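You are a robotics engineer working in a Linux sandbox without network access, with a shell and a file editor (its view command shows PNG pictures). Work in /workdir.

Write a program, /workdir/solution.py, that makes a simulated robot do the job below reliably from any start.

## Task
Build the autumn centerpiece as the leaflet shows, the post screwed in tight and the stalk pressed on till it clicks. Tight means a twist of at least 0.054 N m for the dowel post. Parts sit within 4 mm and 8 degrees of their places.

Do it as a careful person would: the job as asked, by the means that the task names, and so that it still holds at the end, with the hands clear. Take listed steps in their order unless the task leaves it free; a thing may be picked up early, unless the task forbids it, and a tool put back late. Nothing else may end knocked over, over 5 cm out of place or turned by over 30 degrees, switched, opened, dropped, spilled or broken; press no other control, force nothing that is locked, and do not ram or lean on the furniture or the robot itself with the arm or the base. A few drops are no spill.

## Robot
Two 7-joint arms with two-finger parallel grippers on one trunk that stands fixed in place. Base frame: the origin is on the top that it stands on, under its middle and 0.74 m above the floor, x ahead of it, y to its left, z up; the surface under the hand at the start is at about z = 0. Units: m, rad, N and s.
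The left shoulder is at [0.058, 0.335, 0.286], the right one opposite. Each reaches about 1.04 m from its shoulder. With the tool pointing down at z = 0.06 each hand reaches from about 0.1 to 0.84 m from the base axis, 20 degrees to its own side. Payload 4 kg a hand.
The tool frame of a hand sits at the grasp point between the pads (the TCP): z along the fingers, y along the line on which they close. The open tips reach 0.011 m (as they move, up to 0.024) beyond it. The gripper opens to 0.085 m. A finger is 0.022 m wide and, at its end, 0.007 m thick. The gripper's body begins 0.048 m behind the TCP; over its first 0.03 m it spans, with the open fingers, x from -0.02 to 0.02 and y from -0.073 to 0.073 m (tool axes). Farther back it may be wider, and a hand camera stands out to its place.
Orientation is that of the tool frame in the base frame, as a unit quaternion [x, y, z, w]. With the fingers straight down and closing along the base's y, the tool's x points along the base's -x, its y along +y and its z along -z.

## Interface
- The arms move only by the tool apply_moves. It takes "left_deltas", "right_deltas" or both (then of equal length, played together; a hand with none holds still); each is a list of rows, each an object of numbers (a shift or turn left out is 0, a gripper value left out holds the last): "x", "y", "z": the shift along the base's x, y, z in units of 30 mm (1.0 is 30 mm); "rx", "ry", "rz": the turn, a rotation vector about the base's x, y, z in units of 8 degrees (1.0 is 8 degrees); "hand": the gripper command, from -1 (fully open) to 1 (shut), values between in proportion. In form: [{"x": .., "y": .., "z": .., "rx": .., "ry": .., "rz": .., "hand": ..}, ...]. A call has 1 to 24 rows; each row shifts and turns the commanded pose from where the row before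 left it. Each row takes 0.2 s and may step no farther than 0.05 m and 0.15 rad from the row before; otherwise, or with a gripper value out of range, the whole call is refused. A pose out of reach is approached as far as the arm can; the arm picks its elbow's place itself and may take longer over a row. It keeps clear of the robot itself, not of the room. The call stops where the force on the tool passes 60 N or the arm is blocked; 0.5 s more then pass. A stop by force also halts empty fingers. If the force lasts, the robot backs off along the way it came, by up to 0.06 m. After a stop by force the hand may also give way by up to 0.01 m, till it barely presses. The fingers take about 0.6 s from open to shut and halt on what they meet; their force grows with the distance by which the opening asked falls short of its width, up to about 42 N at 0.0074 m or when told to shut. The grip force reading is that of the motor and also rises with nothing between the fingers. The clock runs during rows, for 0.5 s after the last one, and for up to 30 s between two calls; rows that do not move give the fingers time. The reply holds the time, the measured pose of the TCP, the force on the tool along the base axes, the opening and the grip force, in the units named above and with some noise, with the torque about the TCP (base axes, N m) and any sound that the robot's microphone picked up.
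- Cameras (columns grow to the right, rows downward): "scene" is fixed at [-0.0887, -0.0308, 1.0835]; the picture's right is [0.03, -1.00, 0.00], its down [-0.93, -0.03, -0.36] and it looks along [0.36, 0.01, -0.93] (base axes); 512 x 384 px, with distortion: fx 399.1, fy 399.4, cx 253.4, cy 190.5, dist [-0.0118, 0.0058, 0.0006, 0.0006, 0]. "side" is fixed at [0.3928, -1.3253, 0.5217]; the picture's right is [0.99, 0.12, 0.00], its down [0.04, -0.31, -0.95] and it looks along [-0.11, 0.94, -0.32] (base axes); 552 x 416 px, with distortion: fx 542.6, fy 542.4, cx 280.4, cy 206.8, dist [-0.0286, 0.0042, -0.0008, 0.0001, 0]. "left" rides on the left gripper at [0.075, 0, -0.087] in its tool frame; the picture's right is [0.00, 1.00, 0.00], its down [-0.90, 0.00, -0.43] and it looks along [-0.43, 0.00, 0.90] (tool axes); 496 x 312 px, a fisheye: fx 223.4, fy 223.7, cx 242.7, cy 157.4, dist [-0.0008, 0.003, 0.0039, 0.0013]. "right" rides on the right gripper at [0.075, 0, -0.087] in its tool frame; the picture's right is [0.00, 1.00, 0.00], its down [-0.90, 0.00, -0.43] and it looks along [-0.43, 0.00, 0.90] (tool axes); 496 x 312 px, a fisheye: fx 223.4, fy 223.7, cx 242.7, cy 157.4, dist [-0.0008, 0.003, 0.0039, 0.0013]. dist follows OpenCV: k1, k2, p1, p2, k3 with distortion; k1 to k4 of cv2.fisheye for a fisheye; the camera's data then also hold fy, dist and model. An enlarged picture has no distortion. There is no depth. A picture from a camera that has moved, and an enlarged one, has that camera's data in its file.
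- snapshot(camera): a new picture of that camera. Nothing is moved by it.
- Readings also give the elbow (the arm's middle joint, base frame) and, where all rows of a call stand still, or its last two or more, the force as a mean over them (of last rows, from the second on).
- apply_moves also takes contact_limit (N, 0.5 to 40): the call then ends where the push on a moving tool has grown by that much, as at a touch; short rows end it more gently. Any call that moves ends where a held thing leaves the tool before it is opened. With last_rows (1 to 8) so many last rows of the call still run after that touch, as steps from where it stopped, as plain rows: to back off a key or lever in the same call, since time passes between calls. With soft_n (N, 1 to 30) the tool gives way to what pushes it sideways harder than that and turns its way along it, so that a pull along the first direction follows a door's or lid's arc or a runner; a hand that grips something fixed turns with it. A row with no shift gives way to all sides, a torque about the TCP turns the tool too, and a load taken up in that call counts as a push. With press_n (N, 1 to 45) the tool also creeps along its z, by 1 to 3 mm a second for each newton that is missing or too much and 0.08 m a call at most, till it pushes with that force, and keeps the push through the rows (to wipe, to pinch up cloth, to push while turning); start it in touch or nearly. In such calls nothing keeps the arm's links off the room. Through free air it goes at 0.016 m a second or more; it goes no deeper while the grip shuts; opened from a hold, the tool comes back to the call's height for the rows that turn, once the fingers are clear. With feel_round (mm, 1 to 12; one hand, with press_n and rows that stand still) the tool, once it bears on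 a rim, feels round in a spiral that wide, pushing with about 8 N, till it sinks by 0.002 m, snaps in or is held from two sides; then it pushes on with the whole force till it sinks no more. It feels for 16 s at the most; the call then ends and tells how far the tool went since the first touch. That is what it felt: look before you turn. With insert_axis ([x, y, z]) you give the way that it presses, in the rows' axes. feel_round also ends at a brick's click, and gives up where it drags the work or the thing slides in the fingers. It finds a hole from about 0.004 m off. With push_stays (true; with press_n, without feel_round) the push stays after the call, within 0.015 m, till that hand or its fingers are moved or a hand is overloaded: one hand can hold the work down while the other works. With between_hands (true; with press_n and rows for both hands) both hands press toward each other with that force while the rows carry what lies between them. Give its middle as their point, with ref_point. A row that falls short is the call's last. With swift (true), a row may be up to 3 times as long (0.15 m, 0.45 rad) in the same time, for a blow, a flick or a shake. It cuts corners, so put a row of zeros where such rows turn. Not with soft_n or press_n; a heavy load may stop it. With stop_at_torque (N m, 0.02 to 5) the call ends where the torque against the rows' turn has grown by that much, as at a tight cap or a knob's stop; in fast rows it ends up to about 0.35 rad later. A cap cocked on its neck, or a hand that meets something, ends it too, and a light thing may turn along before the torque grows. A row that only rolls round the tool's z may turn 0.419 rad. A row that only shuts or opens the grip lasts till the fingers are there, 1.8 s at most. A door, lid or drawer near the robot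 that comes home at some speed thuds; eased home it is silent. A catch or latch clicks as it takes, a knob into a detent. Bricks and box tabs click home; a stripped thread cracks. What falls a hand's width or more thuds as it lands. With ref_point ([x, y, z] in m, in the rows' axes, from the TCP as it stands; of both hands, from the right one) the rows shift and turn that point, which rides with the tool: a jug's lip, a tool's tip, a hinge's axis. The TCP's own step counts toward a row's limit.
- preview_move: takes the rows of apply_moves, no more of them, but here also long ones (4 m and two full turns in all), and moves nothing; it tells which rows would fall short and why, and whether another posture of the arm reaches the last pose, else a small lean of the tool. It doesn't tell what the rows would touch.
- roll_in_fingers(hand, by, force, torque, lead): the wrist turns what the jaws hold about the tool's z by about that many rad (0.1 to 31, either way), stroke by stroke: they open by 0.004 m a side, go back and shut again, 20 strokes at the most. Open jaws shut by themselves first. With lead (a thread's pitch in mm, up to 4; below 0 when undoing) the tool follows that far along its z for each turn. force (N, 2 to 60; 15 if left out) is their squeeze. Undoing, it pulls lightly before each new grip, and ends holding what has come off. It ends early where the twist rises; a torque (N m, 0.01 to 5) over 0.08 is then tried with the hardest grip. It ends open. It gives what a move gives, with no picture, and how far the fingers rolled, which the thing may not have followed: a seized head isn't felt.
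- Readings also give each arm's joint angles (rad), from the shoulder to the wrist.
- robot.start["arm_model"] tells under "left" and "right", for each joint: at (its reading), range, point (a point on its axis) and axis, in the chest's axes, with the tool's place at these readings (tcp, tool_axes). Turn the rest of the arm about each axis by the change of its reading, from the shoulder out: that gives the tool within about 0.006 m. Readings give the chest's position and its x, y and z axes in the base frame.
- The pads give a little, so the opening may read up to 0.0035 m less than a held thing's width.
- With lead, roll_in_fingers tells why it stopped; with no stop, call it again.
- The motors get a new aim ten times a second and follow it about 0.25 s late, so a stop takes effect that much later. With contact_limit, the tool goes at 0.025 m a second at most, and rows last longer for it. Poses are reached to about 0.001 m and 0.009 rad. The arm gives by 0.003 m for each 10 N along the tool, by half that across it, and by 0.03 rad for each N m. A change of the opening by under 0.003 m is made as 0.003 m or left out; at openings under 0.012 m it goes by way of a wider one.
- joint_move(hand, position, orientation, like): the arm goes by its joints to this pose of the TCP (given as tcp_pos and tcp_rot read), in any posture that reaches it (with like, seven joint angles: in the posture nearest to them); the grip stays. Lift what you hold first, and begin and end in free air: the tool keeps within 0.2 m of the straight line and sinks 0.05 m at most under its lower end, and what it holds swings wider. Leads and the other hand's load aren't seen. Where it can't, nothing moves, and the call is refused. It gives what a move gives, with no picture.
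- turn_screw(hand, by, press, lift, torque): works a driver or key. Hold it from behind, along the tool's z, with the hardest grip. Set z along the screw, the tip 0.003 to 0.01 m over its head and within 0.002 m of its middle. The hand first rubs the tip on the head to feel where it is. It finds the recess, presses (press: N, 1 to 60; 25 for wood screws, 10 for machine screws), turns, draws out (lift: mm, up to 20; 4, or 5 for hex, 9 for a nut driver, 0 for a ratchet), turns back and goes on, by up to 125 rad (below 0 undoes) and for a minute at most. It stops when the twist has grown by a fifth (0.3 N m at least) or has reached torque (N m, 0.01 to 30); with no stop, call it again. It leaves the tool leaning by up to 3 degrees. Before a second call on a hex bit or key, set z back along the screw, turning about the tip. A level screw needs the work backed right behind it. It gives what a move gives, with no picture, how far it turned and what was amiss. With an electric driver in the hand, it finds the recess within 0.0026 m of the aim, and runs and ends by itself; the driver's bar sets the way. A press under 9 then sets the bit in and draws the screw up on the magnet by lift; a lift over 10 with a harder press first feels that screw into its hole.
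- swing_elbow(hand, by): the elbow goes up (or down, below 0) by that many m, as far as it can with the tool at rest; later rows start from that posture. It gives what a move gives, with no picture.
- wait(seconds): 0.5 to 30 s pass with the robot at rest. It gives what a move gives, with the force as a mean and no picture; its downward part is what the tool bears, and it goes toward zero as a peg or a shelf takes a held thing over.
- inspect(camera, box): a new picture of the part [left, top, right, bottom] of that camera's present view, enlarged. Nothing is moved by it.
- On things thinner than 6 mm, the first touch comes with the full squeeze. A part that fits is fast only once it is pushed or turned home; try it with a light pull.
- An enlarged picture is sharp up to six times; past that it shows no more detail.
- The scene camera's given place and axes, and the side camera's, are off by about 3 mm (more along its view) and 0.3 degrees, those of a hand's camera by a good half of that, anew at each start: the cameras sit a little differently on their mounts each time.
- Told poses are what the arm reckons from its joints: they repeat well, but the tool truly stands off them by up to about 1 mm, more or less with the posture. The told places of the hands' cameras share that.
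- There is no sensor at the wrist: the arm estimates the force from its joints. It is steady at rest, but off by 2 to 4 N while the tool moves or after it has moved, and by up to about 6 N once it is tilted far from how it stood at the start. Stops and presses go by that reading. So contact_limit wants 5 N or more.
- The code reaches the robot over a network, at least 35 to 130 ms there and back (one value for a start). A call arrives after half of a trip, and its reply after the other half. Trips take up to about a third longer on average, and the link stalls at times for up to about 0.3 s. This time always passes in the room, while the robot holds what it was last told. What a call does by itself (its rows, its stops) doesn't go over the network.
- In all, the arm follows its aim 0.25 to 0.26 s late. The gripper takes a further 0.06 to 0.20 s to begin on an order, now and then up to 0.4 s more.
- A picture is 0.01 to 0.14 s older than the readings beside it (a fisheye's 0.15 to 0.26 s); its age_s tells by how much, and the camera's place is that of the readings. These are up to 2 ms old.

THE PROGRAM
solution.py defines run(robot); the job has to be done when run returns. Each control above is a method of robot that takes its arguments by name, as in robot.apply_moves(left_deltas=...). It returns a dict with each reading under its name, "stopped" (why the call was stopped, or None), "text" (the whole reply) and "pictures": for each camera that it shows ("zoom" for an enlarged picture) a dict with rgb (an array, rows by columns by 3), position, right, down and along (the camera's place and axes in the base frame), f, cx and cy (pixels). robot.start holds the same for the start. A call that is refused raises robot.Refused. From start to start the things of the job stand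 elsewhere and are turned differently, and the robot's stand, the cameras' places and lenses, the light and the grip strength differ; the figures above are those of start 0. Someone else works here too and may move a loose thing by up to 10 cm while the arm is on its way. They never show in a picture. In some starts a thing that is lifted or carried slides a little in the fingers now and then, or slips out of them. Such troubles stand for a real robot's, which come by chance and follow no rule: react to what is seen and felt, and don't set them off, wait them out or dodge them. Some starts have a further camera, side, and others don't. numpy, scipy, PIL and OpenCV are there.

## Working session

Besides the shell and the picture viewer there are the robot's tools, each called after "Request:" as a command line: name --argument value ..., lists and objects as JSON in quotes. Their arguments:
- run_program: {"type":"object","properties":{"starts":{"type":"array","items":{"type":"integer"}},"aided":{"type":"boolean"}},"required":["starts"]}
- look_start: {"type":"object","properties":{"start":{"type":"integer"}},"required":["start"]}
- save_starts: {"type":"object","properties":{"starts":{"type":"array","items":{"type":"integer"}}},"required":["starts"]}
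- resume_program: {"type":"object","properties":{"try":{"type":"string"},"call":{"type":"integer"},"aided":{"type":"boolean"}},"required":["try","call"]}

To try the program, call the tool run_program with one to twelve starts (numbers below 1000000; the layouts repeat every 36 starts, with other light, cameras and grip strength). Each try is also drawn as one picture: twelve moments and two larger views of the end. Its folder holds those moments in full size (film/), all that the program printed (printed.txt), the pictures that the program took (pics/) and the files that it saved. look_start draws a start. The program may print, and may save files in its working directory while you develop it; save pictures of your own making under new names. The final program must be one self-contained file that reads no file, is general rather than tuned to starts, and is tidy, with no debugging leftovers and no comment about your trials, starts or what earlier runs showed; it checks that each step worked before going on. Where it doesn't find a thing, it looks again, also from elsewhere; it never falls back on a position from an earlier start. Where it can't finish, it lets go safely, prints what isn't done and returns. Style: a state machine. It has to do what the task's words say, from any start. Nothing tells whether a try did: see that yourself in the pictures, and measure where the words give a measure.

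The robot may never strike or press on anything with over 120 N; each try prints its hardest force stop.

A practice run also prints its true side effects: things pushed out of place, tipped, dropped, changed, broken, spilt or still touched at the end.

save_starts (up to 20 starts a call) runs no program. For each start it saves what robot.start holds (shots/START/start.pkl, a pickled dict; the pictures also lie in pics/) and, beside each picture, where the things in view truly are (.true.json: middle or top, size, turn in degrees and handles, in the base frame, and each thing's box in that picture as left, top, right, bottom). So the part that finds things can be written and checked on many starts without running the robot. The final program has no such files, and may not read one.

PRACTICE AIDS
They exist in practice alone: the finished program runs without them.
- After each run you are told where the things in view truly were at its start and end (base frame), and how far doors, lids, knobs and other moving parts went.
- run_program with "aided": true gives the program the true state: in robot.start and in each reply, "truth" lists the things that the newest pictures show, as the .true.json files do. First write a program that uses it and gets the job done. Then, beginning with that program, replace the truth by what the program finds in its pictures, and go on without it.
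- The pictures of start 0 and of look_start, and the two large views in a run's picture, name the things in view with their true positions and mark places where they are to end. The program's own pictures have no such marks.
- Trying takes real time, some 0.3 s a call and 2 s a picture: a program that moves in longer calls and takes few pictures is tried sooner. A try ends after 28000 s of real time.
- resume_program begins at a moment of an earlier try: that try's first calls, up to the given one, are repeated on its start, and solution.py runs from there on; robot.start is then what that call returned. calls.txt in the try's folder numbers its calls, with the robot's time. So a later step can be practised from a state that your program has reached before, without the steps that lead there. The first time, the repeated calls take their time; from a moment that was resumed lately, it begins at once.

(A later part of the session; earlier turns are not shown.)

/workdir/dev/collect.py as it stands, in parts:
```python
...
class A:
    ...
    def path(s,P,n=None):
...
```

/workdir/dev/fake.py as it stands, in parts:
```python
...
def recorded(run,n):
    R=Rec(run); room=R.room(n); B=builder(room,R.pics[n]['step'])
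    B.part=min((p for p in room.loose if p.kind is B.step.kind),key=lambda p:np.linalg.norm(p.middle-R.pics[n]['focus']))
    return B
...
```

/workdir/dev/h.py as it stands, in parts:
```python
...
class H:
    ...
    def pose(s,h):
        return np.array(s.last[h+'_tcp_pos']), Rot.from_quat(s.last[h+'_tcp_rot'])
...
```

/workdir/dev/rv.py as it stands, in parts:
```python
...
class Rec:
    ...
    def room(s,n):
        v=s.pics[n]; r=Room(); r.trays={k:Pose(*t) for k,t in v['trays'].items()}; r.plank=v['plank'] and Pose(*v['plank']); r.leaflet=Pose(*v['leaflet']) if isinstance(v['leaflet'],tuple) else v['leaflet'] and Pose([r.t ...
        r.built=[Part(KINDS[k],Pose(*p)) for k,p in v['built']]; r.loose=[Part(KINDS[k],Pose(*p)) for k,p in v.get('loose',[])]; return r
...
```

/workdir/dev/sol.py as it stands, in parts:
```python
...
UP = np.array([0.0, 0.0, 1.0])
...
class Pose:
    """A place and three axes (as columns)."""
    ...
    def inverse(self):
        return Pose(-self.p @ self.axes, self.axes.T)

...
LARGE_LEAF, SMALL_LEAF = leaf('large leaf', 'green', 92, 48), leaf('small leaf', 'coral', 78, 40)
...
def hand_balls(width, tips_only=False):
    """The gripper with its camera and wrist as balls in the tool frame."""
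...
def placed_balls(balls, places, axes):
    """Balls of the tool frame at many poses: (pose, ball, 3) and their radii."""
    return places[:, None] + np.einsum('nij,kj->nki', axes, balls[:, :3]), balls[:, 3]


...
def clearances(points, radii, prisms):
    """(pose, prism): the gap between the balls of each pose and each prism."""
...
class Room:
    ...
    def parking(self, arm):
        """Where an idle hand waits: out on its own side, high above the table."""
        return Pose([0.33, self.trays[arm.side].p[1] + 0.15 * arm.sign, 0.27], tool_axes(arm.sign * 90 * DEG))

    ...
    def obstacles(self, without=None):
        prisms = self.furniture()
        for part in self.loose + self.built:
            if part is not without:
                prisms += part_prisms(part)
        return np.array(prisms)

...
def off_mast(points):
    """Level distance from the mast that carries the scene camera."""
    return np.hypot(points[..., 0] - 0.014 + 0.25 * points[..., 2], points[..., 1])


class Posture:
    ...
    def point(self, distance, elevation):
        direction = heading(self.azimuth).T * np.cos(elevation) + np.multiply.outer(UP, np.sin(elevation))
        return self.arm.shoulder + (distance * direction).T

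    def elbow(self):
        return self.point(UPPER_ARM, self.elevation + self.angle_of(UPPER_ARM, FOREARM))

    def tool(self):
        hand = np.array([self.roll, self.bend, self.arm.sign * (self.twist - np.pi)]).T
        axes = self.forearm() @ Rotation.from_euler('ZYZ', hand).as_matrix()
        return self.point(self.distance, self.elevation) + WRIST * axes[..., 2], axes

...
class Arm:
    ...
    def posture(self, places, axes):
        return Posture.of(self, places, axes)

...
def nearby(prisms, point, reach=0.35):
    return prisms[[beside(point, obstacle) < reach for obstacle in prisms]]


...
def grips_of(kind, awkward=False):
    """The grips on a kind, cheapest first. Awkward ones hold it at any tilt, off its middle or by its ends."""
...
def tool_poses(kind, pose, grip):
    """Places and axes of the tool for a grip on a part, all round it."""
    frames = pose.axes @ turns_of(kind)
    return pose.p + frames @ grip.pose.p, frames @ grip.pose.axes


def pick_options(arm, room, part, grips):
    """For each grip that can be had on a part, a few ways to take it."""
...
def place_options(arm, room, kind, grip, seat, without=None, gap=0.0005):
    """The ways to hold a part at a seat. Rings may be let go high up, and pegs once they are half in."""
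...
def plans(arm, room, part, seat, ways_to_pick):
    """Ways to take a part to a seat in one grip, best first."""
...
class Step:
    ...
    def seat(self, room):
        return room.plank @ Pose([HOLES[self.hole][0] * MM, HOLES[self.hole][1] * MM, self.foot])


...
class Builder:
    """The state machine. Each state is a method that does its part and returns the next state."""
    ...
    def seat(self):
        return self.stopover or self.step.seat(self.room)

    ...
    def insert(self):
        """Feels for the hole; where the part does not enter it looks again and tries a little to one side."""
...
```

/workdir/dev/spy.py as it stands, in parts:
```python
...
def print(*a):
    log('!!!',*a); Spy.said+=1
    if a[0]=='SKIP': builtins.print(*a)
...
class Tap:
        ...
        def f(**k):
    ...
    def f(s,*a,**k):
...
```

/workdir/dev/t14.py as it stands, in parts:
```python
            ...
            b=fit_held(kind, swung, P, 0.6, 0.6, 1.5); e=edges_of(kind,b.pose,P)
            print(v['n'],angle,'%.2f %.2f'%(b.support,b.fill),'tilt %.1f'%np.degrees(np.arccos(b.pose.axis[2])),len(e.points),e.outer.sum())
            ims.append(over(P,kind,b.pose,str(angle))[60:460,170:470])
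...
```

```bash
cd /workdir; grep -v preview runs/027_start47/log.txt | cut -c1-190 | sed -n 18,110p; grep -c preview runs/027_start47/log.txt; grep preview runs/027_start47/log.txt | cut -c1-200 | awk '!s[substr($0,8,120)]++' | head
```

```text
   75 == post at post #39 real 154
   86     locate post pics [16, 17] 0.81(0.65)+0.50 err [ 0.5  0.2 -0.7] tilt 0/0
   98     plan right  tilt 45 price 5.0 w 10 cost 5.1+0.0 open 26 drop 0 #80
  115     load d[-0.7 -0.6  0.6] 0.5deg post pics [20] 0.70(0.70)+0.50 err [ 0.5  0.0 -0.9] tilt 1/0
  122     DROPPED at [290.5 -23.1 187.6]
  122 !!! carry: dropped on purpose
  122    recover #94
  132     joint_move #98 None
  132 == post at post #98 real 206
  132    search #98
  138     ~~ moved dowel post [445.0 331.0 113.0] -> [245.0 -12.0  36.0] tilt 0 90 yaw -90.0 -71.0
  138 == post at post #102 real 211
  145     locate post pics [22, 23] 0.80(0.79)+0.43 err [-0.5 -0.7 -0.3] tilt 91/90
  145     plan right  tilt 90 price 7.7 w 10 cost 9.9+0.1 open 26 drop 0 #110
  163     load d[0.1 0.5 0.4] 0.2deg post pics [26] 0.76(0.76)+0.50 err [ 0.4  0.0 -0.1] tilt 91/90
  176     guide plank pics [27, 28] 1.30(1.23)+0.83 err [ 0.0  0.5 -0.9] tilt 0/0
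  176     load d[-0.2  0.4 -0.2] 0.2deg post pics [29] 0.74(0.74)+0.50 err [-0.2  0.7  0.4] tilt 0/1
  180     load d[ 0.7  0.2 -3.2] 1.3deg post pics [30] 0.73(0.73)+0.50 err [-0.6 -0.4  0.9] tilt 1/1
  180     guide plank pics [27, 28, 30] 1.22(1.09)+0.86 err [-0.1  0.6 -0.9] tilt 0/0
  184     apply_moves #136 stopped in row 11 (right hand): touch  F [ 2.1  3.0 -1.6] z 155.1
  184     load d[ 0.3 -0.3 -0.0] 0.2deg post pics [31] 0.76(0.76)+0.50 err [ 0.3 -0.2  0.6] tilt 0/1
  184     guide plank pics [27, 28, 31] 1.21(1.10)+0.86 err [-0.2  0.6 -1.0] tilt 0/0
  189     apply_moves #140 stopped in row 14 (right hand): touch  F [ 2.4  2.2 -1.5] z 148.7
  189     insert foot z 24.2 F [ 2.4  2.2 -1.5] w 9.6 #140
  191     apply_moves #141 stopped in row 5 (right hand): touch  F [ 2.0  1.8 -1.3] z 148.3
  191     lower foot z 24.2 F [ 2.0  1.8 -1.3] w 9.6 #141
  191    leave #141
  194 == post at post #143 real 270
  202     ~~ moved dowel post [276.0  11.0  99.0] -> [277.0  11.0  93.0] tilt 1 0 yaw -109.0 -109.0
  204     locate post pics [32, 33] 0.95(0.79)+0.50 err [ 0.3  0.3 -1.0] tilt 0/0
  204     plan right  tilt 0 price 0.0 w 10 cost 0.0+0.0 open 26 drop 0 #152
  219     lower foot z 22.2 F [-1.9 -0.6 11.6] w 9.6 #160
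  219    screw #160
  283     roll_in_fingers #161  fingers rolled: 17.977|strokes: 6 F [0.1 0.4 0.1] z 155.3
  304     roll_in_fingers #162 the twist at the wrist rose to the torque asked for fingers rolled: 0.559|strokes: 2 F [0.1 0.2 0.1] z 155.3
  316     roll_in_fingers #163 the twist at the wrist rose to the torque asked for fingers rolled: 0.035|strokes: 2 F [0.4 0.4 0.8] z 155.2
  318 == large leaf at post #165 real 361
  336     locate large leaf pics [36, 37] 1.33(1.28)+1.00 err [ 0.2 -0.6 -1.4] tilt 0/0
  336     plan left  tilt -24 price 0.0 w 48 cost 2.7+4.0 open 64 drop 12 #177
  356     load d[0.4 0.0 0.0] 0.6deg large leaf pics [40] 1.30(1.30)+1.00 err [ 0.5 -0.2 -1.3] tilt 1/1
  368     guide post pics [41, 42] 0.69(0.64)+0.50 err [ 0.9  0.3 -0.1] tilt 0/0
  368     load d[ 0.1 -0.0  0.1] 0.9deg large leaf pics [43] 1.28(1.28)+1.00 err [-0.1  0.6 -0.9] tilt 1/1
  368 !!! carry: the large leaf cannot be brought to its place in this grip
  368    recover #198
  383     load d[-0.2 -0.2 -0.2] 0.8deg large leaf pics [44] 1.21(1.21)+1.00 err [ 0.3  0.3 -1.1] tilt 1/1
  383    set_down #206
  385    leave #208
  388 == large leaf at post #210 real 415
  396     ~~ moved large wooden leaf [346.0 292.0  50.0] -> [346.0 292.0  21.0] tilt 1 0 yaw 90.0 90.0
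  399     locate large leaf pics [45, 46] 1.38(1.35)+1.00 err [ 0.5  1.6 -1.2] tilt 0/0
  399     plan left  tilt -24 price 0.0 w 48 cost 2.7+4.0 open 64 drop 12 #220
  415     load d[ 0.5 -0.3  0.5] 1.1deg large leaf pics [49] 1.20(1.20)+1.00 err [-0.2  0.8 -0.7] tilt 1/2
  415 !!! carry: the large leaf cannot be brought to its place in this grip
  415    recover #229
  421     load d[ 0.0 -0.0  0.0] 0.9deg large leaf pics [50] 1.22(1.22)+1.00 err [ 0.3  0.5 -1.3] tilt 1/1
  421    set_down #235
  423    leave #237
  425 == large leaf at post #239 real 448
  432     ~~ moved large wooden leaf [346.0 291.0  50.0] -> [346.0 291.0  21.0] tilt 1 0 yaw 90.0 90.0
  435     locate large leaf pics [51, 52] 1.29(1.24)+1.00 err [-0.2  1.9 -1.8] tilt 0/0
  435     plan left  tilt -24 price 0.0 w 48 cost 3.0+4.0 open 64 drop 12 #248
  451     load d[ 0.4 -0.3  0.4] 1.4deg large leaf pics [55] 1.20(1.20)+1.00 err [ 0.3  0.6 -0.7] tilt 1/3
  451 !!! carry: the large leaf cannot be brought to its place in this grip
  451    recover #257
  457     load d[ 0.0 -0.0 -0.0] 0.9deg large leaf pics [56] 1.23(1.23)+1.00 err [-0.0  0.5 -0.4] tilt 1/1
  457    set_down #263
  460    leave #265
  462 == large leaf at post #267 real 478
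  469     ~~ moved large wooden leaf [347.0 291.0  49.0] -> [346.0 291.0  21.0] tilt 1 0 yaw 90.0 90.0
  472     locate large leaf pics [57, 58] 1.27(1.22)+1.00 err [ 0.4  2.0 -2.3] tilt 1/0
  472     plan left  tilt -24 price 0.0 w 48 cost 3.5+4.0 open 64 drop 12 #276
  487     load d[ 0.6 -0.2  0.4] 0.6deg large leaf pics [61] 1.21(1.21)+1.00 err [-0.4  0.0 -1.2] tilt 1/1
  487 !!! carry: the large leaf cannot be brought to its place in this grip
  487    recover #285
  494     load d[ 0.0 -0.0 -0.0] 0.4deg large leaf pics [62] 1.23(1.23)+1.00 err [ 0.2  0.4 -1.1] tilt 0/0
  494    set_down #291
  496    leave #293
  499 !!! SKIP large leaf at post
  499 == orange pumpkin at post #295 real 506
  507     ~~ moved large wooden leaf [346.0 291.0  50.0] -> [346.0 292.0  21.0] tilt 0 0 yaw 90.0 90.0
  510     locate orange pumpkin pics [63, 64] 1.56(1.56)+0.93 err [-0.1  0.1 -0.1] tilt 0/0
  510     plan left  tilt 38 price 0.6 w 58 cost 1.2+0.3 open 73 drop 0 #305
  525     load d[ 0.1 -0.2  0.1] 0.3deg orange pumpkin pics [67] 1.21(1.21)+0.81 err [ 0.2  0.2 -0.4] tilt 0/0
  536     guide post pics [68, 69] 0.73(0.73)+0.50 err [-0.1  0.7 -0.8] tilt 0/0
  536     load d[ 0.3 -0.2 -0.1] 0.6deg orange pumpkin pics [70] 1.19(1.19)+0.79 err [-0.1  0.4 -1.1] tilt 1/1
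  540     load d[ 0.2 -0.0 -0.2] 0.2deg orange pumpkin pics [71] 1.18(1.18)+0.79 err [ 0.2  0.3 -0.6] tilt 0/1
  540     guide post pics [68, 69, 71] 0.74(0.73)+0.50 err [-0.2  0.6 -1.0] tilt 0/0
  545     insert foot z 149.6 F [-0.8 -0.2  0.5] w 57.2 #328
  551     lower foot z 35.9 F [-0.9 -0.5  0.4] w 57.2 #330
  555     check orange pumpkin pics [72] 1.43(1.43)+0.79 err [0.9 0.2 1.1] tilt 1/0
  555 == small leaf at post #333 real 561
  574     locate small leaf pics [73, 74] 1.28(1.23)+0.91 err [-0.2 -0.2 -0.3] tilt 0/0
  574     plan right  tilt -24 price 0.0 w 40 cost 2.3+2.5 open 56 drop 12 #345
14
   86     preview: left hand would fall short: row 22, 23, 24 (row 22: joint 1 at its end (1 is at the shoulder); short by 0.029 m and 0.087 rad; another posture of the 
   86     preview: left hand would fall short: row 22, 23, 24 (row 22: joint 1 at its end (1 is at the shoulder); short by 0.031 m and 0.122 rad; another posture of the 
   86     preview: left hand would fall short: row 21, 22 (row 21: joint 1 at its end (1 is at the shoulder); short by 0.037 m and 0.017 rad; another posture of the arm 
   86     preview: left hand would fall short: row 21, 22 (row 21: joint 1 at its end (1 is at the shoulder); short by 0.018 m and 0.035 rad; another posture of the arm 
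```

View /workdir/runs/027_start48/film.png

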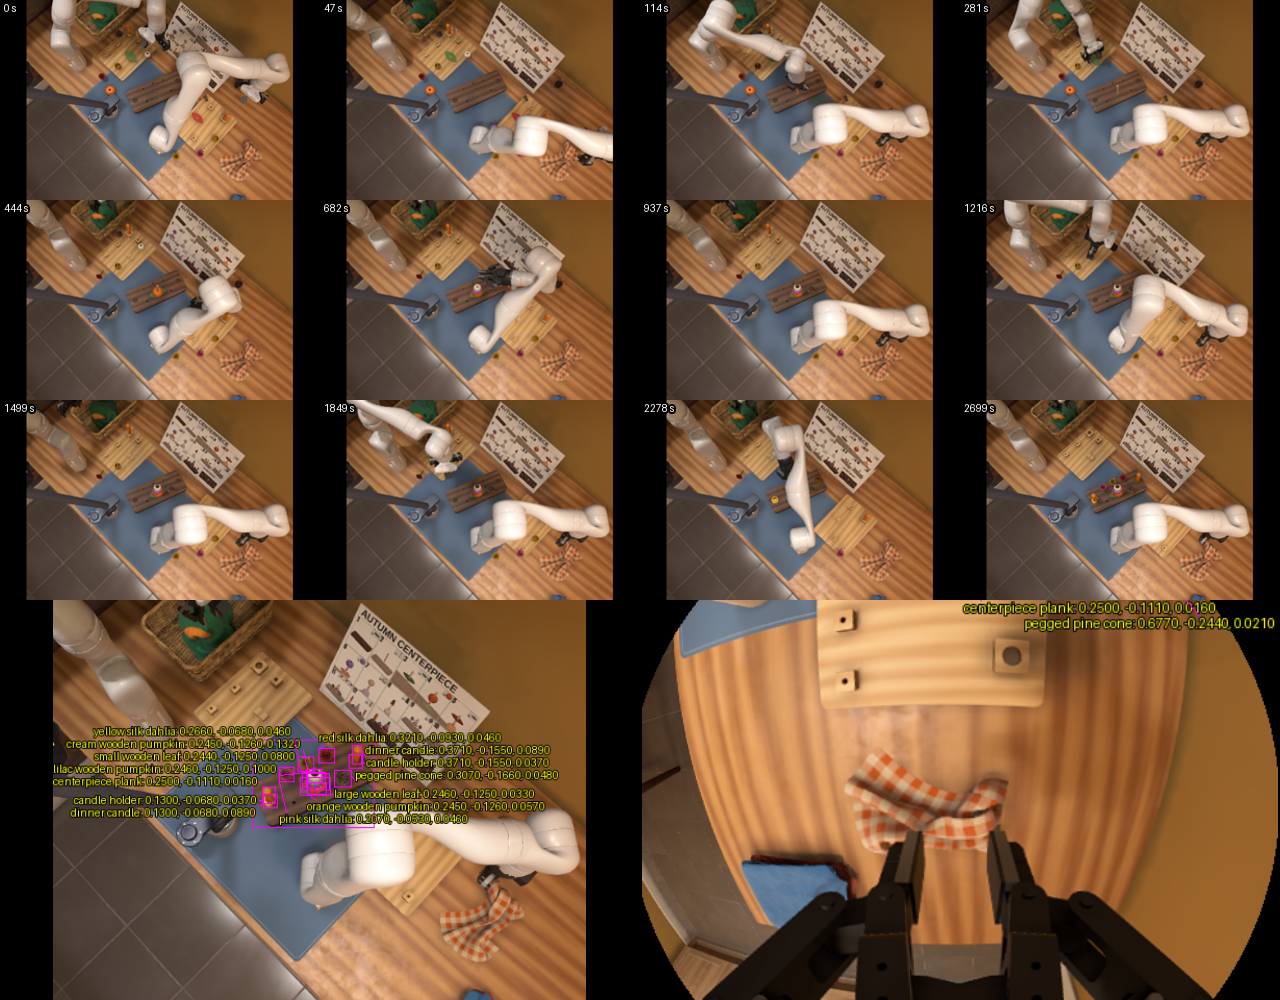

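```bash
cd /workdir; grep -E "moved pegged|survey cone|missing" runs/027_start48/log.txt | cut -c1-130 | awk 'NR<14 || NR%12==0'; ls -d runs/*_start12; for d in runs/*_start12; do grep -E "moved pegged|survey cone|missing" $d/log.txt | cut -c1-130 | head -6; done; python3 - <<'EOF'
import sys; sys.path.insert(0,'dev')
from rv import *
for r in ['027_start48']+[d for d in glob.glob('runs/*_start12')]:
    R=Rec(r); print(r)
    for n in list(R.pics)[:40:3]:
        print(n,R.pics[n]['state'],[(t['centre'],t['tilt']) for t in R.pics[n]['truth'] or [] if 'cone' in t['name'] and t['centre'][1]<-0.2])
EOF
```

```text
   70     survey cone 1.48 err [  1.4   4.0 -17.3] tilt 36/0
   70     survey cone 1.44 err [-3.0  0.9 -2.2] tilt 61/108
   70     missing [] cast [-2.8  1.3 -6.0  0.0] [ 1.6 -1.0 -2.8  0.0]
  752     ~~ moved pegged pine cone [ 603.0 -408.0   56.0] -> [ 677.0 -244.0   21.0] tilt 109 93 yaw 85.0 -147.0
  803     ~~ moved pegged pine cone [ 307.0 -166.0   48.0] -> [ 677.0 -244.0   21.0] tilt 0 93 yaw -114.0 -147.0
  819     ~~ moved pegged pine cone [ 307.0 -166.0   48.0] -> [ 677.0 -244.0   21.0] tilt 0 93 yaw -114.0 -147.0
  833     ~~ moved pegged pine cone [ 307.0 -166.0   48.0] -> [ 677.0 -244.0   21.0] tilt 0 93 yaw -114.0 -147.0
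  845     ~~ moved pegged pine cone [ 307.0 -166.0   48.0] -> [ 677.0 -244.0   21.0] tilt 0 93 yaw -114.0 -147.0
  856     ~~ moved pegged pine cone [ 307.0 -166.0   48.0] -> [ 677.0 -244.0   21.0] tilt 0 93 yaw -114.0 -147.0
  868     ~~ moved pegged pine cone [ 307.0 -166.0   48.0] -> [ 677.0 -244.0   21.0] tilt 0 93 yaw -114.0 -147.0
  876     ~~ moved pegged pine cone [ 307.0 -166.0   48.0] -> [ 677.0 -244.0   21.0] tilt 0 93 yaw -114.0 -147.0
  882     ~~ moved pegged pine cone [ 307.0 -166.0   48.0] -> [ 677.0 -244.0   21.0] tilt 0 93 yaw -114.0 -147.0
  890     ~~ moved pegged pine cone [ 307.0 -166.0   48.0] -> [ 677.0 -244.0   21.0] tilt 0 93 yaw -114.0 -147.0
  981     ~~ moved pegged pine cone [ 307.0 -166.0   48.0] -> [ 677.0 -244.0   21.0] tilt 0 93 yaw -114.0 -147.0
 1121     ~~ moved pegged pine cone [ 307.0 -166.0   48.0] -> [ 677.0 -244.0   21.0] tilt 0 93 yaw -114.0 -147.0
 1266     ~~ moved pegged pine cone [ 307.0 -166.0   48.0] -> [ 677.0 -244.0   21.0] tilt 0 93 yaw -114.0 -147.0
 1350     ~~ moved pegged pine cone [ 307.0 -166.0   48.0] -> [ 677.0 -244.0   21.0] tilt 0 93 yaw -114.0 -147.0
 1461     ~~ moved pegged pine cone [ 307.0 -166.0   48.0] -> [ 677.0 -244.0   21.0] tilt 0 93 yaw -114.0 -147.0
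 1597     ~~ moved pegged pine cone [ 307.0 -166.0   48.0] -> [ 677.0 -244.0   21.0] tilt 0 93 yaw -114.0 -147.0
 1693     ~~ moved pegged pine cone [ 307.0 -166.0   48.0] -> [ 677.0 -244.0   21.0] tilt 0 93 yaw -114.0 -147.0
 1844     ~~ moved pegged pine cone [ 307.0 -166.0   48.0] -> [ 677.0 -244.0   21.0] tilt 0 93 yaw -114.0 -147.0
 1934     ~~ moved pegged pine cone [ 307.0 -166.0   48.0] -> [ 677.0 -244.0   21.0] tilt 0 93 yaw -114.0 -147.0
 2041     ~~ moved pegged pine cone [ 307.0 -166.0   48.0] -> [ 677.0 -244.0   21.0] tilt 0 93 yaw -114.0 -147.0
 2128     ~~ moved pegged pine cone [ 307.0 -166.0   48.0] -> [ 677.0 -244.0   21.0] tilt 0 93 yaw -114.0 -147.0
 2190     ~~ moved pegged pine cone [ 307.0 -166.0   48.0] -> [ 677.0 -244.0   21.0] tilt 0 93 yaw -114.0 -147.0
 2264     ~~ moved pegged pine cone [ 307.0 -166.0   48.0] -> [ 677.0 -244.0   21.0] tilt 0 93 yaw -114.0 -147.0
 2355     ~~ moved pegged pine cone [ 307.0 -166.0   48.0] -> [ 677.0 -244.0   21.0] tilt 0 93 yaw -114.0 -147.0
 2441     ~~ moved pegged pine cone [ 307.0 -166.0   48.0] -> [ 677.0 -244.0   21.0] tilt 0 93 yaw -114.0 -147.0
 2548     ~~ moved pegged pine cone [ 307.0 -166.0   48.0] -> [ 677.0 -244.0   21.0] tilt 0 93 yaw -114.0 -147.0
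 2610     ~~ moved pegged pine cone [ 307.0 -166.0   48.0] -> [ 677.0 -244.0   21.0] tilt 0 93 yaw -114.0 -147.0
 2689     ~~ moved pegged pine cone [ 307.0 -166.0   48.0] -> [ 677.0 -244.0   21.0] tilt 0 93 yaw -114.0 -147.0
runs/008_start12
runs/009_start12
runs/020_start12
runs/021_start12
runs/022_start12
runs/024_start12
runs/026_start12
   78     survey cone 1.44 err [ 1.8  1.0 -0.8] tilt 1/0
   78     survey cone 1.41 err [-1.7  3.3 -3.0] tilt 69/108
   78     missing [] cast [  0.5  -0.4 -22.9   0.0] [ 0.4 -5.1 -3.8  0.0]
   53     missing [] cast [  0.4  -0.5 -23.2   0.0] [ 0.6 -5.0 -4.4  0.0]
   79     survey cone 1.43 err [ 1.6  1.3 -0.8] tilt 1/0
   79     survey cone 1.37 err [-2.0  3.1 -2.6] tilt 68/108
   79     missing [] cast [  0.5  -0.5 -22.9   0.0] [ 0.6 -5.0 -4.5  0.0]
   79     survey cone 1.53 err [  2.2   4.1 -17.0] tilt 35/0
   79     survey cone 1.47 err [-1.7  2.3 -0.0] tilt 109/108
   79     missing [] cast [  0.5  -0.5 -23.0   0.0] [ 0.5 -5.1 -4.1  0.0]
   56     missing [] cast [  0.4  -0.4 -23.2   0.0] [ 0.4 -5.1 -4.3  0.0]
027_start48
0 calibrate [([0.603, -0.408, 0.021], 108)]
3 calibrate [([0.603, -0.408, 0.021], 108)]
6 survey [([0.603, -0.408, 0.021], 108)]
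9 survey [([0.603, -0.408, 0.021], 108)]
12 survey [([0.603, -0.408, 0.021], 108)]
15 locate [([0.603, -0.408, 0.021], 108)]
18 grasp [([0.603, -0.408, 0.021], 108)]
21 carry [([0.603, -0.408, 0.021], 108)]
24 locate [([0.603, -0.408, 0.021], 108)]
27 grasp [([0.603, -0.408, 0.021], 108)]
30 locate [([0.603, -0.408, 0.021], 108)]
33 grasp [([0.603, -0.408, 0.021], 108)]
36 carry [([0.603, -0.408, 0.021], 108)]
39 locate [([0.603, -0.408, 0.021], 108)]
runs/022_start12
0 calibrate [([0.603, -0.408, 0.021], 108)]
3 calibrate [([0.603, -0.408, 0.021], 108)]
6 survey [([0.603, -0.408, 0.021], 108)]
9 survey [([0.603, -0.408, 0.021], 108)]
12 survey [([0.603, -0.408, 0.021], 108)]
15 locate [([0.603, -0.408, 0.021], 108)]
18 grasp [([0.603, -0.408, 0.021], 108)]
21 carry [([0.603, -0.408, 0.021], 108)]
24 locate [([0.603, -0.408, 0.021], 108)]
27 grasp [([0.603, -0.408, 0.021], 108)]
30 carry [([0.603, -0.408, 0.021], 108)]
33 locate [([0.603, -0.408, 0.021], 108)]
36 grasp [([0.603, -0.408, 0.021], 108)]
39 locate [([0.603, -0.408, 0.021], 108)]
runs/026_start12
0 calibrate [([0.603, -0.408, 0.021], 108)]
3 calibrate [([0.603, -0.408, 0.021], 108)]
6 survey [([0.603, -0.408, 0.021], 108)]
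9 survey [([0.603, -0.408, 0.021], 108)]
12 survey [([0.603, -0.408, 0.021], 108)]
15 locate [([0.603, -0.408, 0.021], 108)]
18 grasp [([0.603, -0.408, 0.021], 108)]
21 carry [([0.603, -0.408, 0.021], 108)]
24 locate [([0.603, -0.408, 0.021], 108)]
27 grasp [([0.603, -0.408, 0.021], 108)]
30 carry [([0.603, -0.408, 0.021], 108)]
33 check [([0.603, -0.408, 0.021], 108)]
36 locate [([0.603, -0.408, 0.021], 108)]
39 carry [([0.603, -0.408, 0.021], 108)]
runs/024_start12
0 calibrate [([0.603, -0.408, 0.021], 108)]
3 calibrate [([0.603, -0.408, 0.021], 108)]
6 survey [([0.603, -0.408, 0.021], 108)]
9 survey [([0.603, -0.408, 0.021], 108)]
12 survey [([0.603, -0.408, 0.021], 108)]
15 locate [([0.603, -0.408, 0.021], 108)]
18 grasp [([0.603, -0.408, 0.021], 108)]
21 carry [([0.603, -0.408, 0.021], 108)]
24 locate [([0.603, -0.408, 0.021], 108)]
27 grasp [([0.603, -0.408, 0.021], 108)]
30 carry [([0.603, -0.408, 0.021], 108)]
33 locate [([0.603, -0.408, 0.021], 108)]
36 grasp [([0.603, -0.408, 0.021], 108)]
39 carry [([0.603, -0.408, 0.021], 108)]
runs/020_start12
0 calibrate [([0.603, -0.408, 0.021], 108)]
3 calibrate [([0.603, -0.408, 0.021], 108)]
6 survey [([0.603, -0.408, 0.021], 108)]
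9 survey [([0.603, -0.408, 0.021], 108)]
12 survey [([0.603, -0.408, 0.021], 108)]
15 locate [([0.603, -0.408, 0.021], 108)]
18 grasp [([0.603, -0.408, 0.021], 108)]
21 search [([0.603, -0.408, 0.021], 108)]
24 search [([0.603, -0.408, 0.021], 108)]
27 locate [([0.603, -0.408, 0.021], 108)]
30 search [([0.603, -0.408, 0.021], 108)]
33 search [([0.603, -0.408, 0.021], 108)]
36 search [([0.603, -0.408, 0.021], 108)]
39 search [([0.603, -0.408, 0.021], 108)]
runs/021_start12
0 calibrate [([0.603, -0.408, 0.021], 108)]
3 calibrate [([0.603, -0.408, 0.021], 108)]
6 survey [([0.603, -0.408, 0.021], 108)]
9 survey [([0.603, -0.408, 0.021], 108)]
12 survey [([0.603, -0.408, 0.021], 108)]
15 locate [([0.603, -0.408, 0.021], 108)]
18 grasp [([0.603, -0.408, 0.021], 108)]
21 search [([0.603, -0.408, 0.021], 108)]
24 locate [([0.603, -0.408, 0.021], 108)]
27 carry [([0.603, -0.408, 0.021], 108)]
30 insert [([0.603, -0.408, 0.021], 108)]
33 insert [([0.603, -0.408, 0.021], 108)]
36 locate [([0.603, -0.408, 0.021], 108)]grep: runs/009_start12/log.txt: No such file or directory
Traceback (most recent call last):
  File "<stdin>", line 4, in <module>
  File "/workdir/dev/rv.py", line 17, in __init__
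    R=records(r); s.pics={v['n']:v for v in R if v['type']=='pic'}; s.fits=[v for v in R if v['type']=='fit']; s.cache={}
  File "/workdir/dev/rv.py", line 10, in records
    with open(rundir(r)+'/rec.pkl','rb') as f:
         ~~~~^^^^^^^^^^^^^^^^^^^^^^^^^^^
FileNotFoundError: [Errno 2] No such file or directory: 'runs/008_start12/rec.pkl'
```

```bash
cd /workdir; python3 - <<'EOF'
import sys; sys.path.insert(0,'dev')
from rv import *
R=Rec('027_start48'); last=None
for n,v in R.pics.items():
    c=[(t['centre'],t['tilt']) for t in v['truth'] or [] if 'cone' in t['name'] and t['centre'][1]<-0.2 and t['centre'][0]>0.5]
    if c and c!=last: print(n,v['state'],v['step'],c); last=c
EOF
grep -v preview runs/027_start48/log.txt | awk '$1>640 && $1<830' | grep -v "~~ moved pegged pine cone \[ 307" | cut -c1-170
```

```text
0 calibrate post at post [([0.603, -0.408, 0.021], 108)]
104 grasp cone at cone left [([0.603, -0.408, 0.056], 109)]
105 locate cone at cone left [([0.677, -0.244, 0.021], 93)]
  645     locate stalk pics [91, 92] 1.21(1.16)+0.96 at [ 207.1 -215.8    8.8] tilt 94
  645     plan right  tilt 75 price 4.8 w 15 cost 7.8+4.0 open 37 drop 0 #378
  665     load d[ 1.1 -0.3 -0.6] 1.9deg stalk pics [95] 1.42(1.42)+0.96 at [ 206.2 -216.0   43.7] tilt 94
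  682     guide post pics [96, 97] 0.78(0.77)+0.50 err [-0.0 -0.4 -0.4] tilt 0/0
  682     load d[ 0.1 -0.0 -0.1] 0.3deg stalk pics [98] 0.84(0.84)+0.74 at [ 282.4 -100.6  194.0] tilt 1
  685     load d[-0.1  0.0  0.3] 0.1deg stalk pics [99] 1.36(1.36)+0.73 at [ 245.0 -125.6  188.2] tilt 0
  685     guide post pics [96, 97, 99] 0.76(0.72)+0.50 err [-0.1 -0.4 -0.4] tilt 0/0
  690     insert foot z 150.5 F [2.4 1.5 2.6] w 16.8 #408
  690    press #408
  692     apply_moves #409 stopped in row 8 (right hand): touch heard: snap F [2.7 0.6 2.6] z 173.5
  695 == cone at cone left #411 real 714
  705     locate cone pics [100, 101] 1.32(1.24)+0.94 err [-1.5 -0.3 -0.3] tilt 109/108
  705     plan right  tilt 65 price 3.0 w 42 cost 5.2+1.8 open 57 drop 0 #421
  731     load d[0.4 0.1 0.3] 0.8deg cone pics [104] 1.12(1.12)+0.78 err [-0.3  0.1 -0.1] tilt 108/109
  737     apply_moves #435  heard: thud F [ 1.5 -1.3  1.4] z 321.2
  738     DROPPED at [ 586.9 -365.2  321.0]
  738 !!! carry: dropped on purpose
  738    recover #436
  741 == cone at cone left #438 real 758
  752     ~~ moved pegged pine cone [ 603.0 -408.0   56.0] -> [ 677.0 -244.0   21.0] tilt 109 93 yaw 85.0 -147.0
  755     locate cone pics [106, 105] 1.27(1.26)+0.97 err [-0.0 -0.3  0.6] tilt 1/0
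  755     plan left  tilt 10 price 1.8 w 42 cost 2.6+0.9 open 57 drop 0 #449
  772     load d[ 0.6  0.7 -0.2] 1.2deg cone pics [109] 1.17(1.17)+0.92 err [ 0.4 -0.5  1.5] tilt 1/0
  783     guide plank pics [110, 111] 1.11(1.06)+0.56 err [ 1.0 -0.4 -0.6] tilt 0/0
  783     load d[-0.1  0.1  0.2] 0.6deg cone pics [112] 1.04(1.04)+0.85 err [ 0.1 -0.4  0.4] tilt 1/1
  787     load d[-0.1  0.0  0.1] 0.2deg cone pics [113] 1.06(1.06)+0.83 err [-0.1 -0.2  0.3] tilt 0/0
  787     guide plank pics [110, 111, 113] 1.14(1.03)+0.61 err [ 1.0 -0.5 -0.5] tilt 0/0
  792     insert foot z 22.0 F [ 1.9 -0.3 -0.1] w 41.6 #471
  794     lower foot z 13.7 F [0.2 1.5 8.8] w 41.6 #473
  797     check cone pics [114] 1.12(1.12)+0.96 err [-0.5 -0.3  1.3] tilt 1/0
  797 == cone at cone right #476 real 829
  797    search #476
```

```bash
cd /workdir; cat dev/fake.py; cat > dev/t21.py <<'EOF'
from rv import *
from fake import *
R=Rec('027_start47'); room=R.room(38)
B=Builder(FakeRobot()) if 'FakeRobot' in globals() else None
print([k for k in globals() if 'ake' in k])
EOF
cd dev; python3 t21.py
```

```text
# offline planning on recorded rooms
import sys; sys.path.insert(0,'/workdir/dev')
from rv import *
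import sol, time
START=pickle.load(open('/workdir/shots/0/start.pkl','rb'))
class Fake:
    start=START
    class Refused(Exception): pass
    def preview_move(s,**k): return dict(text='ok')
def builder(room,step):
    B=Builder(Fake()); B.room=room; B.todo=STEPS[[s.name for s in STEPS].index(step):]
    def park(arm): arm.aim=arm.pose=room.parking(arm)
    B.park=park
    for a in(B.left,B.right): park(a); a.joints=a.posture(a.pose.p,a.pose.axes).joints(); a.width=OPEN
    return B
def recorded(run,n):
    R=Rec(run); room=R.room(n); B=builder(room,R.pics[n]['step'])
    B.part=min((p for p in room.loose if p.kind is B.step.kind),key=lambda p:np.linalg.norm(p.middle-R.pics[n]['focus']))
    return B
def describe(B):
    g=B.part.pose.inverse()@B.pick.pose
    return '%s %s tilt %.0f price %.1f w %.0f cost %.1f+%.1f open %.0f'%(B.arm.side,'stopover' if B.stopover else 'direct',np.degrees(np.arctan2(-g.axes[2,0],-g.axes[2,2])),B.pick.grip.price,B.pick.grip.width*1000,B.pick.cost,B.place.cost,B.pick.opening*1000)
['make_kind', 'make_edges', 'take_stock', 'Fake']
```

```bash
cd /workdir/dev; cat > t21.py <<'EOF'
from fake import *
np.set_printoptions(precision=2,suppress=True,linewidth=200)
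B=recorded('027_start47',38); room,part,seat=B.room,B.part,B.seat
def terms(s,room):
    elbow, wrist, (place, axes) = s.elbow(), s.point(s.distance, s.elevation), s.tool()
    limb = np.concatenate([np.linspace(place - 0.045 * axes[..., 2], wrist, 5), [(2 * wrist + elbow) / 3]])
    gaps = [off_mast(limb).min(0) - 0.082, off_mast(elbow) - 0.115]
    gaps += [np.linalg.norm((limb - pole)[..., :2], axis=-1).min(0) - 0.12 for pole in (s.arm.other.shoulder, room.parking(s.arm.other).p)]
    outermost = np.maximum(elbow[..., 1], wrist[..., 1])
    T=dict(near=(s.distance - 0.262) / 0.04, far=(0.715 - s.distance) / 0.04,over=(s.distance * np.cos(s.elevation) - 0.1) / 0.05, az=(2.6 - abs(s.azimuth)) / 0.2,roll=(2.4 - abs(s.roll)) / 0.4, bend=(1.98 - s.bend) / 0.15, straight=(s.bend - 0.25) / 0.2,twist=(2.87 - abs(s.twist)) / 0.25, shelf=(room.shelf_y - 0.04 - outermost) / 0.04,mast=gaps[0]/.04,maste=gaps[1]/.04,sh=gaps[2]/.04,park=gaps[3]/.04)
    return ' '.join('%s %.2f'%(k,v) for k,v in sorted(T.items(),key=lambda kv:kv[1])[:2])
for arm in (B.left,B.right):
    print(arm.side)
    for g in grips_of(part.kind)[:12]:
        P,A=tool_poses(part.kind,seat,g); gp=np.degrees(np.arctan2(-g.pose.axes[2,0],-g.pose.axes[2,2]))
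        print(' tilt %.0f price %.1f'%(gp,g.price),[terms(arm.posture(p+0.012*UP,a),room) for p,a in zip(P,A)], 'places',[('%.1f'%o.cost,o.drop) for o in place_options(arm,room,part.kind,g,seat,part)])
    print([('%.1f'%w.cost) for w in plans(arm,room,part,seat,pick_options(arm,room,part,grips_of(part.kind)))])
    print([('%.1f'%w.cost) for w in plans(arm,room,part,seat,pick_options(arm,room,part,grips_of(part.kind,True)))][:20])
R=Rec('027_start47')
for n in (43,49,55,61):
    v=R.pics[n]; f=[f for f in R.fits if f['pics']==[n]][-1]; inside=Pose(*v['tool']).inverse()@Pose(*f['pose']); room=R.room(n); arm=B.left
    g=replace(grips_of(LARGE_LEAF)[0],pose=inside.inverse()); P,A=tool_poses(LARGE_LEAF,seat,g)
    balls=np.vstack([hand_balls(g.width),hand_balls(g.span+0.008)])
    print(n,'tilt %.1f'%np.degrees(np.arctan2(-g.pose.axes[2,0],-g.pose.axes[2,2])),[terms(arm.posture(p+0.012*UP,a),room) for p,a in zip(P,A)],clearances(*placed_balls(balls,P+0.012*UP,A),nearby(room.obstacles(),seat.p)).min(1)*1000,len(place_options(arm,room,LARGE_LEAF,g,seat,gap=-0.0015)))
EOF
python3 t21.py
```

```text
left
 tilt -24 price 0.0 ['twist -0.33 straight 4.49', 'straight 0.07 roll 0.30'] places [('4.5', np.float64(0.008)), ('4.0', np.float64(0.012))]
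 tilt -22 price 0.3 ['twist -0.31 straight 4.25', 'straight -0.22 near 0.56'] places []
 tilt 34 price 0.6 ['near -0.84 roll -0.41', 'far 3.73 bend 3.98'] places [('4.2', np.float64(0.008)), ('3.3', np.float64(0.012))]
 tilt 38 price 0.9 ['near -1.24 roll -0.46', 'far 3.29 bend 3.36'] places [('3.9', np.float64(0.008)), ('2.9', np.float64(0.012))]
 tilt 44 price 1.2 ['near -1.75 roll -0.42', 'bend 2.44 far 2.67'] places [('3.1', np.float64(0.012))]
 tilt -24 price 1.9 ['twist -0.33 straight 4.53', 'straight 0.05 near 0.31'] places [('5.1', np.float64(0.004)), ('3.8', np.float64(0.008)), ('3.7', np.float64(0.012))]
 tilt -22 price 2.2 ['twist -0.31 straight 4.29', 'straight -0.23 near 0.56'] places []
 tilt 34 price 2.5 ['near -0.86 roll -0.39', 'far 3.69 bend 3.93'] places [('3.1', np.float64(0.008)), ('2.8', np.float64(0.012))]
 tilt 38 price 2.8 ['near -1.27 roll -0.44', 'far 3.25 bend 3.31'] places [('2.9', np.float64(0.008)), ('2.5', np.float64(0.012))]
 tilt 44 price 3.1 ['near -1.78 roll -0.41', 'bend 2.39 far 2.63'] places [('3.3', np.float64(0.008)), ('2.7', np.float64(0.012))]
['6.7', '6.9', '7.1', '7.1', '7.2', '7.4', '7.4', '7.7', '8.3']
['6.7', '6.9', '7.1', '7.1', '7.2', '7.4', '7.4', '7.4', '7.6', '7.7', '8.3', '8.3', '8.4', '8.7', '8.8', '8.8', '9.0', '9.1', '9.4', '9.6']
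right
 tilt -24 price 0.0 ['twist 2.17 straight 2.45', 'twist 1.96 straight 2.81'] places [('3.3', np.float64(0.008)), ('3.3', np.float64(0.008)), ('2.7', np.float64(0.012)), ('2.7', np.float64(0.012))]
 tilt -22 price 0.3 ['straight 2.33 twist 2.37', 'twist 2.12 straight 2.67'] places [('3.5', np.float64(0.008)), ('3.5', np.float64(0.008)), ('3.1', np.float64(0.012)), ('3.1', np.float64(0.012))]
 tilt 34 price 0.6 ['sh 2.66 maste 3.13', 'straight 3.14 roll 4.13'] places [('4.2', np.float64(0.008)), ('4.2', np.float64(0.008)), ('3.3', np.float64(0.012)), ('3.3', np.float64(0.012))]
 tilt 38 price 0.9 ['sh 2.29 maste 2.79', 'straight 3.44 roll 4.04'] places [('3.9', np.float64(0.008)), ('3.9', np.float64(0.008)), ('2.9', np.float64(0.012)), ('2.9', np.float64(0.012))]
 tilt 44 price 1.2 ['sh 1.80 maste 2.30', 'straight 3.89 roll 3.95'] places [('3.0', np.float64(0.012)), ('3.0', np.float64(0.012))]
 tilt -24 price 1.9 ['twist 2.18 straight 2.48', 'twist 1.97 straight 2.84'] places [('3.8', np.float64(0.004)), ('3.8', np.float64(0.004)), ('2.5', np.float64(0.008)), ('2.5', np.float64(0.008)), ('2.4', np.float64(0.012)), ('2.4', np.float64(0.012))]
 tilt -22 price 2.2 ['straight 2.36 twist 2.38', 'twist 2.14 straight 2.70'] places [('3.7', np.float64(0.004)), ('3.7', np.float64(0.004)), ('2.6', np.float64(0.008)), ('2.6', np.float64(0.008)), ('2.7', np.float64(0.012)), ('2.7', np.float64(0.012))]
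 tilt 34 price 2.5 ['sh 2.63 maste 3.12', 'straight 3.17 roll 4.14'] places [('3.1', np.float64(0.008)), ('3.1', np.float64(0.008)), ('2.8', np.float64(0.012)), ('2.8', np.float64(0.012))]
 tilt 38 price 2.8 ['sh 2.26 maste 2.78', 'straight 3.46 roll 4.06'] places [('2.9', np.float64(0.008)), ('2.9', np.float64(0.008)), ('2.5', np.float64(0.012)), ('2.4', np.float64(0.012))]
 tilt 44 price 3.1 ['sh 1.77 maste 2.28', 'straight 3.91 roll 3.96'] places [('3.2', np.float64(0.008)), ('3.2', np.float64(0.008)), ('2.6', np.float64(0.012)), ('2.6', np.float64(0.012))]
['5.1', '5.2', '5.6', '5.7', '5.9', '5.9', '6.3', '6.4', '7.5', '7.5', '7.6', '7.6', '7.8', '7.8', '7.9', '8.0', '8.5', '8.6']
['5.1', '5.2', '5.6', '5.7', '5.9', '5.9', '6.3', '6.4', '7.1', '7.2', '7.5', '7.5', '7.6', '7.6', '7.8', '7.8', '7.8', '7.9', '7.9', '7.9']
43 tilt -22.9 ['straight -0.05 near 0.49', 'twist -0.35 straight 4.33'] [4.82 4.82] 0
49 tilt -23.7 ['twist -0.07 roll -0.02', 'twist -0.22 straight 4.47'] [3.18 3.18] 0
55 tilt -23.6 ['twist -0.08 roll -0.03', 'twist -0.21 straight 4.46'] [3.2 3.2] 0
61 tilt -23.4 ['straight 0.01 roll 0.20', 'twist -0.26 straight 4.43'] [4.19 4.19] 2
```

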